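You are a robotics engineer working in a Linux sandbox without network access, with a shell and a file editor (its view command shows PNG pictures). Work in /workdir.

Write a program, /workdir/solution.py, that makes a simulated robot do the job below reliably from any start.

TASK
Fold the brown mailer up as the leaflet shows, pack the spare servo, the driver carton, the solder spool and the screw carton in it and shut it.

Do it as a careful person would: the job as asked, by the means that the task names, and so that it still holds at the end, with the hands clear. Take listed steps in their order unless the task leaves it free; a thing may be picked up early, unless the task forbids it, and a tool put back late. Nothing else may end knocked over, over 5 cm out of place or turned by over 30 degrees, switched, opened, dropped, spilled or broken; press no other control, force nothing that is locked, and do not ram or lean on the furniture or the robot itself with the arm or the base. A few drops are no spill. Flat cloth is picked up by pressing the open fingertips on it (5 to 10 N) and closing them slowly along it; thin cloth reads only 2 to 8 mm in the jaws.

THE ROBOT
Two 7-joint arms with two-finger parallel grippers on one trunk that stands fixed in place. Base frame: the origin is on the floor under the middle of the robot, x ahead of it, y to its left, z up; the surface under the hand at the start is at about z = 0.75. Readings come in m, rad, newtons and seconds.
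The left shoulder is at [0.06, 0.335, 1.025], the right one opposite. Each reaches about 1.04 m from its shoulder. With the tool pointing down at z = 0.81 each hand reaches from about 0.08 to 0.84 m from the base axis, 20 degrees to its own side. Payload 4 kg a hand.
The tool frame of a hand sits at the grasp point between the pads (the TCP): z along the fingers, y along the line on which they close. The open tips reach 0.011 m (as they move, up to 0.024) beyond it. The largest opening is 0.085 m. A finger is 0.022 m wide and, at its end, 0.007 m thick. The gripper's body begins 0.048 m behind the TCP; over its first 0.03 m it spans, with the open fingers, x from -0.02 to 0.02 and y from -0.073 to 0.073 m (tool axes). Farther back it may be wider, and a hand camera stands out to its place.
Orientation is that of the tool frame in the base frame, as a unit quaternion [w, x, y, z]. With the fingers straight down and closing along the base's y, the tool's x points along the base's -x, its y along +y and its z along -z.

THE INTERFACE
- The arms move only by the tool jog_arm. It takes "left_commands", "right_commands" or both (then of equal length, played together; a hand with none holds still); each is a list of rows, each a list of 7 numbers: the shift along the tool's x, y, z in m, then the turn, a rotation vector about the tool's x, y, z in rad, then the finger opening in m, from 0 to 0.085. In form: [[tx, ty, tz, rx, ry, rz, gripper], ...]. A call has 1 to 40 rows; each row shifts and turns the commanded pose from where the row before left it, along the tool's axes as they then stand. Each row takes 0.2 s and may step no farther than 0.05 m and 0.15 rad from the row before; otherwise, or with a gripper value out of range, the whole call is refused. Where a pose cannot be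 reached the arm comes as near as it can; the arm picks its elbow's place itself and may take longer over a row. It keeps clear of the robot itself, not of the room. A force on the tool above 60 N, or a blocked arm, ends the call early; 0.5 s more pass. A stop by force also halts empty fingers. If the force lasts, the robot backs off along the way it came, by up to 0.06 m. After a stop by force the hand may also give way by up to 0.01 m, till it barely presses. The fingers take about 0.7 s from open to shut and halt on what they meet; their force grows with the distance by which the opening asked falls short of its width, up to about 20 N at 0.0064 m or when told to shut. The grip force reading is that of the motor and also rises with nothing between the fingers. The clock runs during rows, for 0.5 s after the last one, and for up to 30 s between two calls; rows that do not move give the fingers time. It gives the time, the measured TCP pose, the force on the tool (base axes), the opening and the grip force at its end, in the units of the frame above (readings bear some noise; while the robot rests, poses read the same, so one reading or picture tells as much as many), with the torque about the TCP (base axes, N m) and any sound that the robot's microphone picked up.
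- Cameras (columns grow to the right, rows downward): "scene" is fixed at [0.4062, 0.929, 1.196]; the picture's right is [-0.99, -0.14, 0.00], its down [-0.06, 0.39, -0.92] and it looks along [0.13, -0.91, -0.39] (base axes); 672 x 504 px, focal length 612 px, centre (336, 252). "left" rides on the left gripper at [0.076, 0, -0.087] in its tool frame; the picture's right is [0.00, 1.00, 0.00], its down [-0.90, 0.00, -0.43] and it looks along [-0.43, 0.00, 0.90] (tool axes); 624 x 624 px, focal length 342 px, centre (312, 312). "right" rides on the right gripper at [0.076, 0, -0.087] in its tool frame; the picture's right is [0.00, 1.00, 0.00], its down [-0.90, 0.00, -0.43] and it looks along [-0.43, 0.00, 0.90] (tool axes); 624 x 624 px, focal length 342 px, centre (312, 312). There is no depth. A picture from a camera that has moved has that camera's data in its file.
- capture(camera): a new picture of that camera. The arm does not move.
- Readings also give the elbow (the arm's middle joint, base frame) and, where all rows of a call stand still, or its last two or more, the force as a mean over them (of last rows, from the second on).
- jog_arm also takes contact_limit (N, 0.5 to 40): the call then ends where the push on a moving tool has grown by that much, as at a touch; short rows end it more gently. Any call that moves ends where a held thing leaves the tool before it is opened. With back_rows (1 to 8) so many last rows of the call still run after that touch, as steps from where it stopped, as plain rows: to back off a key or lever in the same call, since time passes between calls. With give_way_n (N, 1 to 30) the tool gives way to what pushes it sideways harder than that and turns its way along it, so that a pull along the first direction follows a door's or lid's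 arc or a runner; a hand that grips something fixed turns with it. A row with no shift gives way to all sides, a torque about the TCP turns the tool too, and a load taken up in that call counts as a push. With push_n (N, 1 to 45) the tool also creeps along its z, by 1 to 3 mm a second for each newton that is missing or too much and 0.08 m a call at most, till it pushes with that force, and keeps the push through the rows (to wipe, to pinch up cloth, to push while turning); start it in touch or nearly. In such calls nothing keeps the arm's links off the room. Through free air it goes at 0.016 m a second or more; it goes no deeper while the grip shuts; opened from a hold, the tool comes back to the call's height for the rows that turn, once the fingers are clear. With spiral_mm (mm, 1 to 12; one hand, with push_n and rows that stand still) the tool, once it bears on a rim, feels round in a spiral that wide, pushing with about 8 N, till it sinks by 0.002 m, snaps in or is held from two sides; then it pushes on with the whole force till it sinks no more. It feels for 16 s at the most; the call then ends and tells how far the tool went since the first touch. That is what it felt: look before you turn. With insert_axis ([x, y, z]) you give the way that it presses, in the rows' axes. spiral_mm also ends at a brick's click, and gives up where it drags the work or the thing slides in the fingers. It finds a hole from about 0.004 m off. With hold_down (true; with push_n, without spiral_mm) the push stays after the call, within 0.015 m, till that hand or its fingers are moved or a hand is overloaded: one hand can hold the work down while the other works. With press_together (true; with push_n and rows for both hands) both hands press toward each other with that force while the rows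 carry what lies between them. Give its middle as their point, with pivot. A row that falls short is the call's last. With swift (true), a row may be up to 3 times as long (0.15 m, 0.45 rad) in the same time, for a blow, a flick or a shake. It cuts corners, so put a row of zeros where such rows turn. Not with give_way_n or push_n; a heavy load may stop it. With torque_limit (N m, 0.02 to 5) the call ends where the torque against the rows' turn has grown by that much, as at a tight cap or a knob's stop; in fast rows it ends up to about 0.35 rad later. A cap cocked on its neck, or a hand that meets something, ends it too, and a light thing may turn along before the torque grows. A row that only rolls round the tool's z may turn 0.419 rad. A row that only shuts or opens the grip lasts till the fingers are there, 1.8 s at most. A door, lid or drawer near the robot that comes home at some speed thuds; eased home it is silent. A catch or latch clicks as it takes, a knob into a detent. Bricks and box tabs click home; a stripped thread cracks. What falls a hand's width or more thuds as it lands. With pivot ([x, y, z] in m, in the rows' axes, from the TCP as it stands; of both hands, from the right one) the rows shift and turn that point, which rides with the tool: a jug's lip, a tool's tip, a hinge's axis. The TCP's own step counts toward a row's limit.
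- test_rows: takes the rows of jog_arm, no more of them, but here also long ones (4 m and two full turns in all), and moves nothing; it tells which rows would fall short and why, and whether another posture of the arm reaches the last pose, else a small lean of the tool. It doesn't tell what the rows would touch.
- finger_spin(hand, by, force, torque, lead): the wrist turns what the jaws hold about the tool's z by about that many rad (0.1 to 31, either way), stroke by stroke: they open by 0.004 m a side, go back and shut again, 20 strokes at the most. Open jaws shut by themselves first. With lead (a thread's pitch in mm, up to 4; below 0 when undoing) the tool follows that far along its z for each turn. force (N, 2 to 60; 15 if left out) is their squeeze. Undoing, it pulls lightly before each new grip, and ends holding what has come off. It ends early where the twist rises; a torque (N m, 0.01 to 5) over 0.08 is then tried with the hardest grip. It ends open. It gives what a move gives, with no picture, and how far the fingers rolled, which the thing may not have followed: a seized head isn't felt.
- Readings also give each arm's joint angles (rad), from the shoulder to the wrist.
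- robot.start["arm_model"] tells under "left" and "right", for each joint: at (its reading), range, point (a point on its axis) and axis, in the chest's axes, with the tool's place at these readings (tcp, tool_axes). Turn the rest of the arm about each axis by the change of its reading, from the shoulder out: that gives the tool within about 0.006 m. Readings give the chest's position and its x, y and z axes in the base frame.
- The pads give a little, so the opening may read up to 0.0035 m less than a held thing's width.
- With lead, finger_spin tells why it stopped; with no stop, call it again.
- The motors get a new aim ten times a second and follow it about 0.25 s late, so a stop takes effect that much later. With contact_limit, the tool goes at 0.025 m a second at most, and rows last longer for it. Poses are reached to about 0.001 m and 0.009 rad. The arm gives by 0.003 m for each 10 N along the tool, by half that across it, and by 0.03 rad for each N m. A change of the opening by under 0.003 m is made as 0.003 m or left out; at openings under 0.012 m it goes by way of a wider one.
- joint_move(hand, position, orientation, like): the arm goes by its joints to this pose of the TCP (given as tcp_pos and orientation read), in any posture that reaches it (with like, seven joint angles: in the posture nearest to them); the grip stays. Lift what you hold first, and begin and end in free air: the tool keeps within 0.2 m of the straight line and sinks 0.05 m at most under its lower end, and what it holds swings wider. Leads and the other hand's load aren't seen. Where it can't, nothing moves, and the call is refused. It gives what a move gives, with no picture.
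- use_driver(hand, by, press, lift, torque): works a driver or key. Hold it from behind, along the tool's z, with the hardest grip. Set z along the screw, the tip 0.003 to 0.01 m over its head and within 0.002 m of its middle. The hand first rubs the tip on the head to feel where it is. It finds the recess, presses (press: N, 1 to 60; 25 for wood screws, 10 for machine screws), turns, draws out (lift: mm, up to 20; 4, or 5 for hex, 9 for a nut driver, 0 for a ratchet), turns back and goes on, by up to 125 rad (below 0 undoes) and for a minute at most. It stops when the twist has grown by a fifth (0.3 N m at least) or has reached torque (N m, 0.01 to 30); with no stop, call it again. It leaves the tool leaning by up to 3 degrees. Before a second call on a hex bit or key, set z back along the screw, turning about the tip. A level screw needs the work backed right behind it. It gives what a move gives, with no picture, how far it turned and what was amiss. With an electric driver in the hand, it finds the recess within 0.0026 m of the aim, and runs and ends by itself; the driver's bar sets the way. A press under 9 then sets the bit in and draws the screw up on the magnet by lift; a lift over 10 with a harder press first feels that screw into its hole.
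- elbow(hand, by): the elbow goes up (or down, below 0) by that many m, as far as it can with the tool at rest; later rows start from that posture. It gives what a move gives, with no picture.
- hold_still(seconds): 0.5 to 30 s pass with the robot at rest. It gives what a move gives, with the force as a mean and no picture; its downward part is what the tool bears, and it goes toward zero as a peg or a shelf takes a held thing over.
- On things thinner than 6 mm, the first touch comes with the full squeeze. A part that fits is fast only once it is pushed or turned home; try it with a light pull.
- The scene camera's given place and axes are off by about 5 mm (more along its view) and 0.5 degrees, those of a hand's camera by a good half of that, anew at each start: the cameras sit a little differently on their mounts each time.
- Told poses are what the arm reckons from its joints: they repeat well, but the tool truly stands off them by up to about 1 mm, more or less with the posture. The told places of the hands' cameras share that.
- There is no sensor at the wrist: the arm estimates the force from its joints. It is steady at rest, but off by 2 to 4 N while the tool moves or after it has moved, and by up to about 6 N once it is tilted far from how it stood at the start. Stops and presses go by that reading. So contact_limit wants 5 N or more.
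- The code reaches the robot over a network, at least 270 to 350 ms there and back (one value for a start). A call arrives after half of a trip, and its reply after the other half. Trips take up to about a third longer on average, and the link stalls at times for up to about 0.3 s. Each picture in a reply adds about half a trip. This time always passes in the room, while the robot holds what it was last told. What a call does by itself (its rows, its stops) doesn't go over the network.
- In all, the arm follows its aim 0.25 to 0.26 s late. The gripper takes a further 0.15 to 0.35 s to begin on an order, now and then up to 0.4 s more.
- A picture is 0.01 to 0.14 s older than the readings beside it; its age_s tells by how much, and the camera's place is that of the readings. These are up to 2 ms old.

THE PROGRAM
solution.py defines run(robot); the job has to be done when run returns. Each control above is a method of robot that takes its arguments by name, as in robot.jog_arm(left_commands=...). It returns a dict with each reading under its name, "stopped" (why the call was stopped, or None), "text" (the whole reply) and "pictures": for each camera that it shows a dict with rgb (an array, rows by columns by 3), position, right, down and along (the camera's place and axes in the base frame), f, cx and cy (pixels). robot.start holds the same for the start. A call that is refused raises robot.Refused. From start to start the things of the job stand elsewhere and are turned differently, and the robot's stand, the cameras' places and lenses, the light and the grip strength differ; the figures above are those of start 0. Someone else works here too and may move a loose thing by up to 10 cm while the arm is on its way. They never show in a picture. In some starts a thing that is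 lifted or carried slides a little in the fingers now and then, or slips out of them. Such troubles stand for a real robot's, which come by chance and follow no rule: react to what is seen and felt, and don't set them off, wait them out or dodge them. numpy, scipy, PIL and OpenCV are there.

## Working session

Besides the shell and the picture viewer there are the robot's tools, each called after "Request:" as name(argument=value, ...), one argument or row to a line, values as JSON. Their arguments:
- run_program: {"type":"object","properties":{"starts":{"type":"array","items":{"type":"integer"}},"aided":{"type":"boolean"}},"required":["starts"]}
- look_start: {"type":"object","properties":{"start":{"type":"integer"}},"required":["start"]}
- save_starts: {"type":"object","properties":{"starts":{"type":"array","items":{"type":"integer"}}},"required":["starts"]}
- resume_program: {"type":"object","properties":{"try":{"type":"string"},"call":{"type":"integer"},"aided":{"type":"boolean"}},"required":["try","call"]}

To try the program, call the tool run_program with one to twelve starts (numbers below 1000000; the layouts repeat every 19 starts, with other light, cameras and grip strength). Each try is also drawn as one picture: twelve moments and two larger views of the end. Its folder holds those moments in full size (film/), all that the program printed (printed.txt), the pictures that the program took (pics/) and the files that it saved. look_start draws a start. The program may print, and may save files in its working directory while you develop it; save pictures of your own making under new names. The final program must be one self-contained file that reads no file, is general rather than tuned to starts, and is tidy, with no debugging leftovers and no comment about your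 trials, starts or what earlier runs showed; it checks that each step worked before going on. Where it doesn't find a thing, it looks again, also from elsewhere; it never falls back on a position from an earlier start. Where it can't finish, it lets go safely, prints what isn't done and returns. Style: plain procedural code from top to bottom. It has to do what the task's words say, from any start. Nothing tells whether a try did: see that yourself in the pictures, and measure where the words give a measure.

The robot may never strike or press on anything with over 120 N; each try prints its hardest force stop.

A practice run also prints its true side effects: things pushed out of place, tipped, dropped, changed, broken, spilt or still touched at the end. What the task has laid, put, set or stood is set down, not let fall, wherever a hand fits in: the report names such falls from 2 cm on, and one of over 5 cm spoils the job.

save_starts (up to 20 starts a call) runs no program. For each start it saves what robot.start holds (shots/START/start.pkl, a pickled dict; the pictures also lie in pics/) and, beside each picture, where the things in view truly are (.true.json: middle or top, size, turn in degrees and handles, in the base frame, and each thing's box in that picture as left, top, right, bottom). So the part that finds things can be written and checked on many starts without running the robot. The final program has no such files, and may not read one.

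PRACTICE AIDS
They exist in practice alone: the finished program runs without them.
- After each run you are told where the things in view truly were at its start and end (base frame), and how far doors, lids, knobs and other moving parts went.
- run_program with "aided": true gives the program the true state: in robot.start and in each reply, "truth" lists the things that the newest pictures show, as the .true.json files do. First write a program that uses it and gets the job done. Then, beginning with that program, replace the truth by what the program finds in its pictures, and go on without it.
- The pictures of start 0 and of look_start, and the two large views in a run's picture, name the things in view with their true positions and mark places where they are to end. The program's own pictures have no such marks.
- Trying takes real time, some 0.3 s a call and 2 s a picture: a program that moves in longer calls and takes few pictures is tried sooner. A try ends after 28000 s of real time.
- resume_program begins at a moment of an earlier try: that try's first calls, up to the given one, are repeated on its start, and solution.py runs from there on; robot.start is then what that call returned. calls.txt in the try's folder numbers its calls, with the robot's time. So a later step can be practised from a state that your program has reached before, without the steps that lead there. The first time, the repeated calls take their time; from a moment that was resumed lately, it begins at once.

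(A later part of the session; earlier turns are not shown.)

View /workdir/runs/037_start16/film.png

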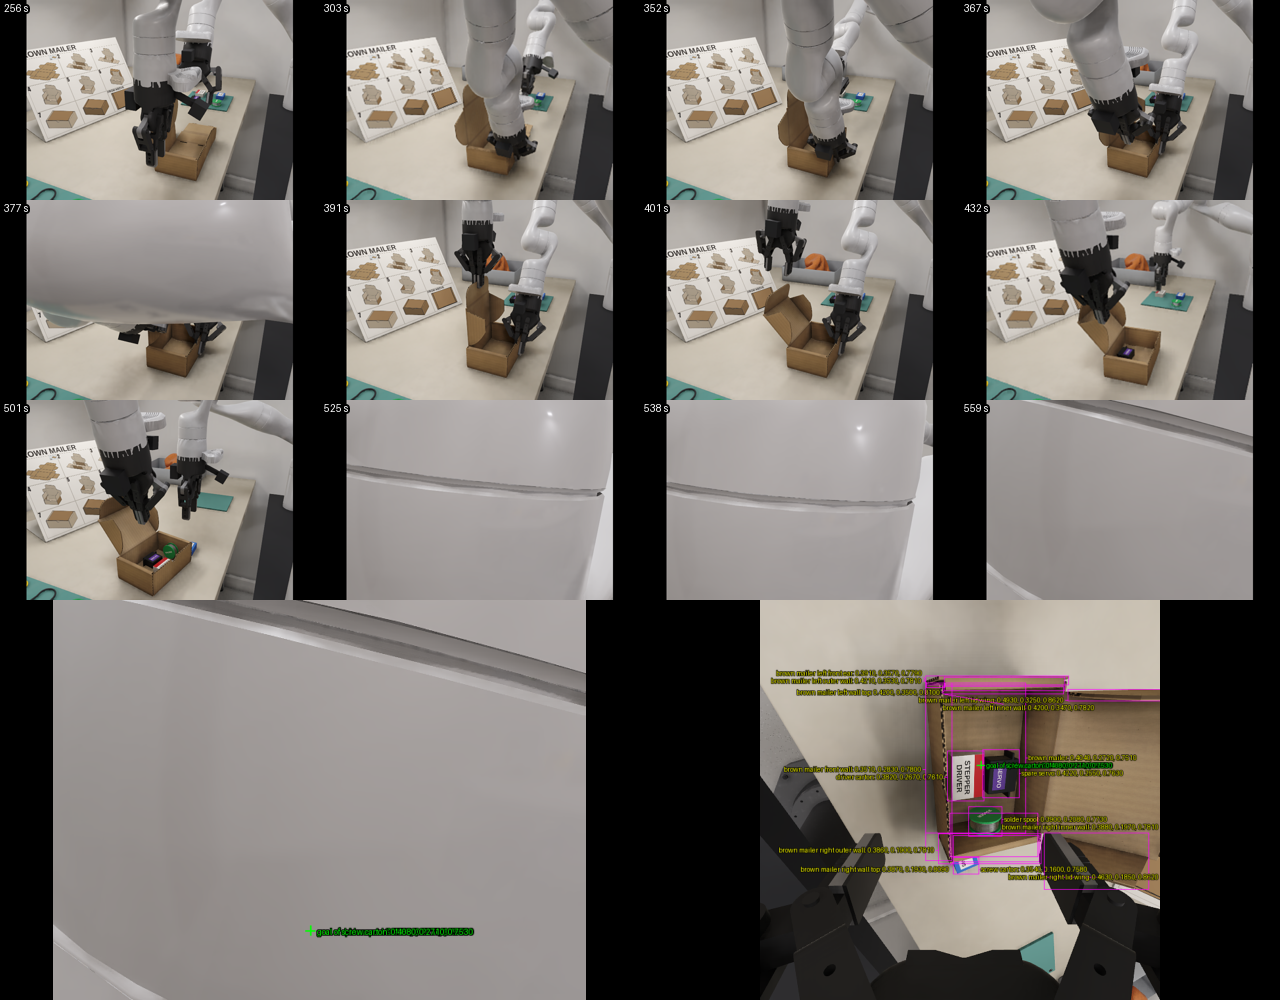

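```bash
cd /workdir; ls; cat lib1.py
```

```text
e.py
lib0.py
lib1.py
model.py
ops.py
ops2.py
pics
pr.sh
runs
shots
solution.py
start0
tools.py
v
import numpy as np, cv2, pickle, re
from scipy.spatial.transform import Rotation as Rot
np.set_printoptions(suppress=True,precision=1,linewidth=200)
S={}
UP=np.array([0,0,1.])
def quatR(q): return Rot.from_quat([q[1],q[2],q[3],q[0]]).as_matrix()
def Rquat(R):
    q=Rot.from_matrix(R).as_quat(); return [float(q[3]),float(q[0]),float(q[1]),float(q[2])]
def rot(axis,deg): 
    a=np.asarray(axis,float); return Rot.from_rotvec(a/np.linalg.norm(a)*np.radians(deg)).as_matrix()
def frame(z,x):
    z=np.asarray(z,float);z=z/np.linalg.norm(z);x=np.asarray(x,float);x=x-z*(x@z);x/=np.linalg.norm(x)
    return np.column_stack([x,np.cross(z,x),z])
DOWN=frame([0,0,-1],[-1,0,0])
def reach(g): return np.sqrt(57.5**2-(g/2-5.5)**2)-33.4
def init(robot):
    S['robot']=robot; S['r']=robot.start
    for h in ('left','right'):
        S[h]=(*meas(h),min(85,max(0,1000*robot.start[h+'_grip_width'])))
    S['o']=np.zeros(3);S['B']=np.eye(3)
def meas(h):
    return 1000*np.array(S['r'][h+'_tcp_pos']),quatR(S['r'][h+'_orientation'])
def setbox(x,y,yaw,z=750):
    S['o']=np.array([x,y,z],float);S['B']=rot(UP,yaw)
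def P(tip,x=(0,-1,0),z=(0,0,-1),g=0):
    "pose from fingertip centre in box frame; x = camera side"
    R=S['B']@frame(z,x)
    return (S['o']+S['B']@np.asarray(tip,float)-R[:,2]*reach(g),R,g)
def tipnow(h):
    p,R=meas(h); return S['B'].T@(p+R[:,2]*reach(1000*S['r'][h+'_grip_width'])-S['o'])
def force(h): return S['B'].T@np.array(S['r'][h+'_ft_force'])
def split(h,R):
    z=R[:,2]; ax=np.cross([0,0,-1.],z); n=np.linalg.norm(ax)
    sw=ax/max(n,1e-12)*np.arctan2(n,-z[2])
    x=Rot.from_rotvec(-sw).apply(R[:,0]); lo=85 if h=='left' else -85
    return sw,(np.degrees(np.arctan2(x[1],x[0]))-lo)%360+lo
def join(sw,az): return Rot.from_rotvec(sw).as_matrix()@rot(UP,az-180)@DOWN
def angle(h,a,b):
    (s0,a0),(s1,a1)=split(h,a[1]),split(h,b[1])
    if abs(a1-a0)<30: return Rot.from_matrix(a[1].T@b[1]).magnitude()*1.05
    return np.linalg.norm(s1-s0)+np.radians(abs(a1-a0))
def between(h,a,b,t):
    (s0,a0),(s1,a1)=split(h,a[1]),split(h,b[1])
    return (a[0]+(b[0]-a[0])*t,join(s0+(s1-s0)*t,a0+(a1-a0)*t),a[2]+(b[2]-a[2])*t)
def move(left=None,right=None,step=35,turn=0.13,settle=0,**kw):
    paths={h:([w] if isinstance(w,tuple) else list(w)) for h,w in (('left',left),('right',right)) if w is not None}
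    m=max(len(w) for w in paths.values())
    seq={h:[S[h]] for h in paths}
    for i in range(m):
        tg={h:w[min(i,len(w)-1)] for h,w in paths.items()}
        n=1
        for h in paths:
            a=seq[h][-1];b=tg[h]
            n=max(n,int(np.ceil(np.linalg.norm(b[0]-a[0])/step-1e-6)),int(np.ceil(angle(h,a,b)/turn-1e-6)))
        for h in paths:
            a=seq[h][-1]
            seq[h]+=[between(h,a,tg[h],(k+1)/n) for k in range(n)]
    for h in paths: seq[h]+=[seq[h][-1]]*settle
    N=len(next(iter(seq.values())))-1; k=0; again=0
    while k<N:
        cmd={}
        for h in paths:
            q=seq[h][k:k+41]
            cmd[h+'_commands']=[[*map(float,a[1].T@(b[0]-a[0])/1000),*map(float,Rot.from_matrix(a[1].T@b[1]).as_rotvec()),float(np.clip(b[2]/1000,0,0.085))] for a,b in zip(q,q[1:])]
        r=S['r']=S['robot'].jog_arm(**cmd,**kw)
        for h in paths: S[h]=seq[h][min(k+40,N)]
        extra=[l for l in r['text'].split('\n') if not l.startswith(('left_','right_','chest','time','left joints','right joints','hardest','stops so'))]
        if extra and not(r['stopped'] and 'as much as was asked' in r['stopped'] and len(extra)==1): print('   !!',' | '.join(extra)[:300])
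        if r['stopped'] or 'out of reach' in r['text']:
            row=re.search(r'row (\d+)',r['text'])
            j=min(N,k+int(row.group(1))) if row else N
            rest={h:seq[h][max(j-1,1):] if h in paths else [S[h]] for h in ('left','right')}
            for h in rest: S[h]=(*meas(h),seq[h][j][2] if h in paths else S[h][2])
            if r['stopped'] and 'left the tool' in r['stopped']:
                return move(**rest,step=step,turn=turn*1.1,**kw)
            return r['stopped'] or 'reach'
        k+=40
    return None
def shifted(h,d,g=None):
    p,R,g0=S[h]; return (p+S['B']@np.asarray(d,float),R,g0 if g is None else g)
SHORT=lambda n:''.join(w[0] for w in n.split()[2:]).upper() if n.split()[-1] not in('lid',) else 'LID'
def tr(tag='',cams=('scene',)):
    T={}
    for c in cams:
        r=S['robot'].capture(camera=c)
        for t in r.get('truth',[]): T[t['name']]=t
    m=T.get('brown mailer')
    s=''
    if m: s=f"box {S['B'].T@(1000*np.array(m['centre'])-S['o'])} yaw {m['yaw']} tilt {m['tilt']}"
    print(tag,s,' '.join(f"{SHORT(n)}={t['now']:.0f}" for n,t in sorted(T.items()) if 'now' in t and abs(t['now'])>0.4))
    return T
def st(tag=''):
    print(tag,*[f"{h[0]}: {tipnow(h)} F{force(h)} g{1000*S['r'][h+'_grip_width']:.1f} ey{S['r'][h+'_elbow'][1]:.2f}" for h in ('left','right')])
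def truthbox(T=None):
    if T is None: T={t['name']:t for t in S['robot'].start['truth']}
    m=T['brown mailer']; setbox(1000*m['centre'][0],1000*m['centre'][1],m['yaw'])
def hold(h,n=15):
    r=S['r']=S['robot'].jog_arm(**{h+'_commands':[[0,0,0,0,0,0,S[h][2]/1000]]*3},push_n=n,hold_down=True)
    p,R=meas(h); S[h]=(p+R[:,2]*n/2.5,S[h][1],S[h][2])
    return r
```

```bash
cd /workdir; cat ops2.py; echo ------; cat e.py; echo -----; cat pr.sh
```

```text
def sc(a): return np.sin(np.radians(a)),np.cos(np.radians(a))
def lean(du,dv,deg):
    s,c=sc(deg); n=np.hypot(du,dv); return (-du/n*s,-dv/n*s,-c)
def look(tag='look',cams=('scene',)):
    T=tr(tag,cams)
    if 'brown mailer' in T: truthbox(T)
    else: print('NO BOX')
    return T
def sync(h): S[h]=(*meas(h),S[h][2])
F=(0,-1,0); BK=(0,1,0)
def hands(sg): return ('left','right') if sg<0 else ('right','left')
def boxyaw(): return np.degrees(np.arctan2(S['B'][1,0],S['B'][0,0]))
def glide(x,y,yaw,f,step=14):
    o0=S['o'].copy(); a0=boxyaw(); da=(yaw-a0+180)%360-180
    k=int(max(np.hypot(x-o0[0],y-o0[1])/step,abs(da)/(step/3),1))+1; W=[]
    for t in np.linspace(0,1,k+1)[1:]:
        setbox(o0[0]+(x-o0[0])*t,o0[1]+(y-o0[1])*t,a0+da*t); W.append(f())
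    return W
def turned(pose,about,axis,deg):
    c=S['o']+S['B']@np.asarray(about,float); R=rot(S['B']@np.asarray(axis,float),deg)
    return (c+R@(pose[0]-c),R@pose[1],pose[2])
def QQ(sg):
    def Q(w,z,lam=0,g=0,v=0,ref='lead',beta=0):
        s,c=sc(lam); k,b={'lead':(g/2+7,0),'ledge':(g/2+13,6),'outer':(-g/2,0),'inner':(g/2,0),'mid':(0,0)}[ref]
        sb,cb=sc(beta)
        return P([sg*(w+k*c-b*s),v,z-k*s-b*c],F,(-sg*s*cb,sb,-c*cb),g)
    return Q
def HP(sg,z=0,g=0,back=0):
    "holder on the front wall; sg = side being worked on"
    s,c=sc(30); return P([-sg*(16+back*s),-54,8.5+z+back*c],(sg,0,0),lean(-sg,0,30),g)
def park(sg): return P([sg*170,-40,150],(-sg,0,0),lean(sg,0,30),0)
def s_hold(sg,to=None):
    h,o=hands(sg)
    move(**{o:[HP(sg,2,30,130)],h:[park(sg)]}); look()
    move(**{o:[HP(sg,2,30,70),HP(sg,2,30,8),HP(sg,2,30)]},step=20)
    move(**{o:HP(sg,2,0)},settle=4); st('pinched')
    if to: move(**{o:glide(*to,lambda:HP(sg,2,0))})
    move(**{o:HP(sg,-7)},step=4,settle=1); st('held'); tr()
def s_letgo(sg):
    h,o=hands(sg)
    move(**{o:[HP(sg,1),HP(sg,1,26),HP(sg,1,26),HP(sg,1,26),HP(sg,2,26,60),HP(sg,2,26,130)]},step=25)
def s_ears(sg):
    h,o=hands(sg); Z=lean(sg,0,55); X=(-sg,0,0)
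    E=lambda w,v,z=14,g=0:P([sg*w,v,z],X,Z,g)
    def K(sv,a,r=38):
        s,c=sc(a); return E(80+r*c-6,sv*(54-r*s+8))
    move(**{h:[E(150,-95,80),E(112,-90)]})
    move(**{h:[K(-1,a) for a in (0,20,40,55)]},step=10); st('front ear'); tr()
    move(**{h:[E(110,-50),E(150,-50),E(150,92),E(112,92)]},step=25)
    move(**{h:[K(1,a) for a in (0,20,40,55)]},step=10); st('back ear'); tr()
    move(**{h:[E(110,50),E(150,50),E(150,0,g=70)]},step=25,settle=2); tr('kinked')
    move(**{h:[E(115,0,g=70),E(90,0,g=44),E(70,0,g=44),E(50,0,g=50)]},step=8); st(); tr('50')
    S['robot'].hold_still(seconds=3)
    move(**{h:[E(120,0,g=50),E(160,0,60,g=50)]},step=15); tr('ears')
def s_side(sg,V=-8):
    h,o=hands(sg); Q=QQ(sg)
    move(**{h:[Q(215,90,40,v=V,ref='ledge')],o:[HP(sg,-3),HP(sg,0)]})
    W=[turned(HP(sg,0),[-sg*83,0,0],[0,-sg,0],a) for a in (2,4,6)]
    move(**{o:W,h:[Q(222,60,40,v=V,ref='ledge'),Q(222,40,40,v=V,ref='ledge'),Q(222,22,40,v=V,ref='ledge')]},step=20,settle=1); tr('rolled')
    move(**{h:[Q(185,22,40,v=V,ref='ledge')]},step=15)
    move(**{o:W[::-1]+[HP(sg,0),HP(sg,-4),HP(sg,-7)]}); st('down'); tr()
    C=lambda p,g=0,R=92:Q(83+R*sc(p)[1],1.5+R*sc(p)[0],40,g,V,'ledge')
    move(**{h:[C(20),C(30),C(40),C(50),C(60),C(70),C(80,15),C(90,36),C(100,36),C(110,36)]},step=10); st(); tr('up')
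    O=lambda w,z,lam,g,v=15,b=15:Q(w,z,lam,g,v,'outer',b)
    move(**{h:[O(85,48,38,36,-4,3),O(85,40,20,40,6,10),O(85,25,0,46)]},step=5); st(); tr('0deg')
    move(**{h:[O(85,13,0,38)]},step=4,settle=2); st(); tr('low')
    move(**{h:[O(85,13,0,26),O(85,14,0,18),O(83,15,0,8),O(79.5,16,0,0)]},step=2,settle=4); st(); tr('shut')
    move(**{h:[O(89,16,0,20)]},step=5,settle=4); st(); tr('open')
    move(**{h:[O(90,50,0,22,5),O(90,95,0,22,-10),Q(150,110,10,0,-20,'mid',10)]},step=20); tr('free')
def s_wing(sg,vl=57,z=100):
    h,o=hands(sg); Z=lean(sg,0,55); X=(-sg,0,0); g=46
    E=lambda w,v,g=g:P([sg*(w+6),vl+v,z],X,Z,g)
    def K(a,r=34):
        s,c=sc(a); return E(72+r*c,-r*s+g/2+7)
    move(**{h:[E(150,-40),E(150,52),E(106,52)]})
    move(**{h:[K(0),K(20),K(40)]},step=8); st(); tr('40')
    move(**{h:[K(60),K(75),K(90)]},step=8); st(); tr('90')
    move(**{h:[E(55,-3),E(38,-3)]},step=8); st(); tr('in')
    move(**{h:[E(38,-2,0)]},settle=6); st(); tr('squeezed')
    move(**{h:[E(38,-3)]*4+[E(80,-5),E(150,-10)]},step=12); tr('wing')
def s_lidback(sg,U=0):
    h,o=hands(sg); X=(-sg,0,0)
    def at(th,b,g=0,up=0):
        s,c=sc(th); sb,cb=sc(b); return P([sg*U,57+105*s-33*sb,59.5+105*c+33*cb+up],X,lean(0,-1,b),g)
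    move(**{h:[P([sg*170,20,250],X,g=70),at(2,0,70,50),at(2,0,70)]})
    move(**{h:at(2,0)},settle=5); st('flap'); tr()
    move(**{h:[at(t,b) for t,b in zip(np.linspace(10,85,9),np.linspace(3,25,9))]},step=12); st(); tr('back')
    move(**{h:[at(t,b) for t,b in zip(np.linspace(80,42,5),np.linspace(24,14,5))]},step=12)
    move(**{h:[at(42,14,50)]*4+[at(42,8,50,60)]}); tr('lid')
def s_pack():
    T=tr('items',('scene','right')); h='right'
    slots={'spare servo':(-28,23,54,20),'driver carton':(-30,-17,50,17),'solder spool':(32,23,40,18),'screw carton':(31,-17,48,17)}
    for n,(u,v,L,H) in slots.items():
        t=T[n]; c=1000*np.array(t['centre']); yaw=t['yaw']; print(n,c,yaw,t['size'])
        az=(yaw+90+10)%180-10; az=az+180 if az<10 else az
        R=frame((0,0,-1),(*sc(az)[::-1],0))
        G=lambda z,g:(np.array([c[0],c[1],z+reach(g)]),R,g)
        z0=c[2]-H/2+6
        move(right=[G(880,L+20),G(z0+30,L+20)]); move(right=[G(z0,L+20)],step=10,settle=1)
        move(right=[(G(z0,L)[0],R,0)],settle=5); st('grip')
        g=1000*S['r']['right_grip_width']
        D=lambda z,g1=0:(P([u,v,z],F,g=g)[0],P([0,0,0],F)[1],g1)
        move(right=[(G(850,L)[0],R,0),D(100),D(40)]); move(right=[D(20)],step=5,settle=1); st('in')
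        move(right=[D(20,L+5)],settle=4); st('open'); move(right=[D(110,L+5)])
        T2=tr('placed',('right',)); t=T2.get(n)
        if t: print('   at',S['B'].T@(1000*np.array(t['centre'])-S['o']),t['yaw'],t['tilt'])
def s_shut(sg=1,beta=18):
    h,o=hands(sg); look(); Q=QQ(-sg)
    def B(th,s,g,b=beta,U=10):
        sn,c=sc(th); sb,cb=sc(b); p=np.array([55-s*sn+1.5*c,59.5+s*c+1.5*sn])-g/2*np.array([cb,sb])
        return P([sg*U,*p],(-sg,0,0),lean(0,-1,b),g)
    def fold(th,tf,r,b=beta):
        d=lambda a:np.array([-sc(a)[0],sc(a)[1]]); n=lambda a:np.array(sc(a)[::-1])
        A=np.array([55,59.5])+105*d(th)+r*d(th+tf)+1.5*n(th+tf)
        s,g=np.linalg.solve(np.column_stack([d(th),-n(b)]),A-np.array([55,59.5])-1.5*n(th))
        print('fold',th,tf,round(s),round(g))
        return B(th,s,min(g,85),b)
    def corner(th,b,g=85):
        sn,c=sc(th); sb,cb=sc(b); p=np.array([57-105*sn,59.5+105*c])+np.array([cb,sb])*(1.5-g/2)+22*np.array([sb,-cb])
        return P([sg*10,*p],(-sg,0,0),lean(0,-1,b),g)
    K=lambda w,z:Q(w,z,30,0,-5,'mid')
    move(**{o:[K(110,110),K(88,68)],h:[P([sg*10,100,260],(-sg,0,0),g=85),shifted0(corner(-58,0),[0,0,60]),corner(-58,0)]})
    move(**{o:[K(84.5,61),K(81.5,53.5)]},step=3,settle=1); st('press')
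    move(**{h:[corner(t,b) for t,b in ((-40,0),(-25,0),(-10,2),(5,6),(20,12))]},step=10); st(); tr('20',('scene',o))
    move(**{h:[B(30,85,85,16),B(40,85,85),B(50,85,85)]},step=8); st(); tr('50',('scene',o))
    move(**{h:[fold(52,60,50),fold(52,75,48),fold(52,90,45)]},step=5,settle=2); st(); tr('f90',('scene',o))
    move(**{h:[fold(53,102,42),fold(53,112,40)]},step=3,settle=2); st(); tr('f112',('scene',o))
    move(**{h:[fold(57,112,38),fold(61,111,36),fold(65,110,33)]},step=3,settle=2); st(); tr('65',('scene',o))
    move(**{h:[B(68,55,70),B(72,62,85),B(80,72,85),B(88,80,85),B(94,82,85)]},step=4,settle=2); st(); tr('home',('scene',o))
    move(**{h:[shifted(h,[0,0,100])],o:[K(84.5,61),K(88,68),K(130,130)]}); tr('free',('scene',o))
    S['robot'].hold_still(seconds=15); tr('later',('scene',o))
def shifted0(p,d): return (p[0]+S['B']@np.asarray(d,float),p[1],p[2])
------
def run(robot):
    init(robot); look(); S['left']=(*S['left'][:2],0)
    s_letgo(1); move(left=park(-1),right=park(1)); s_hold(-1); s_wing(-1); s_lidback(-1); s_letgo(-1)
    move(left=[P([-200,0,200],(1,0,0),lean(-1,0,20),0)],right=[P([250,-20,200],F,g=70)]); look()
    s_pack(); s_shut()
-----
#!/bin/bash
f=$(ls -d runs/$1_* | head -1)
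sed 's/ tilt 0//; s/LFE=90 LIW=99//; s/LOW=90 LWT=80//; s/RIW=1 //; s/LLW=1 //; s/LID=0 //' $f/printed.txt
```

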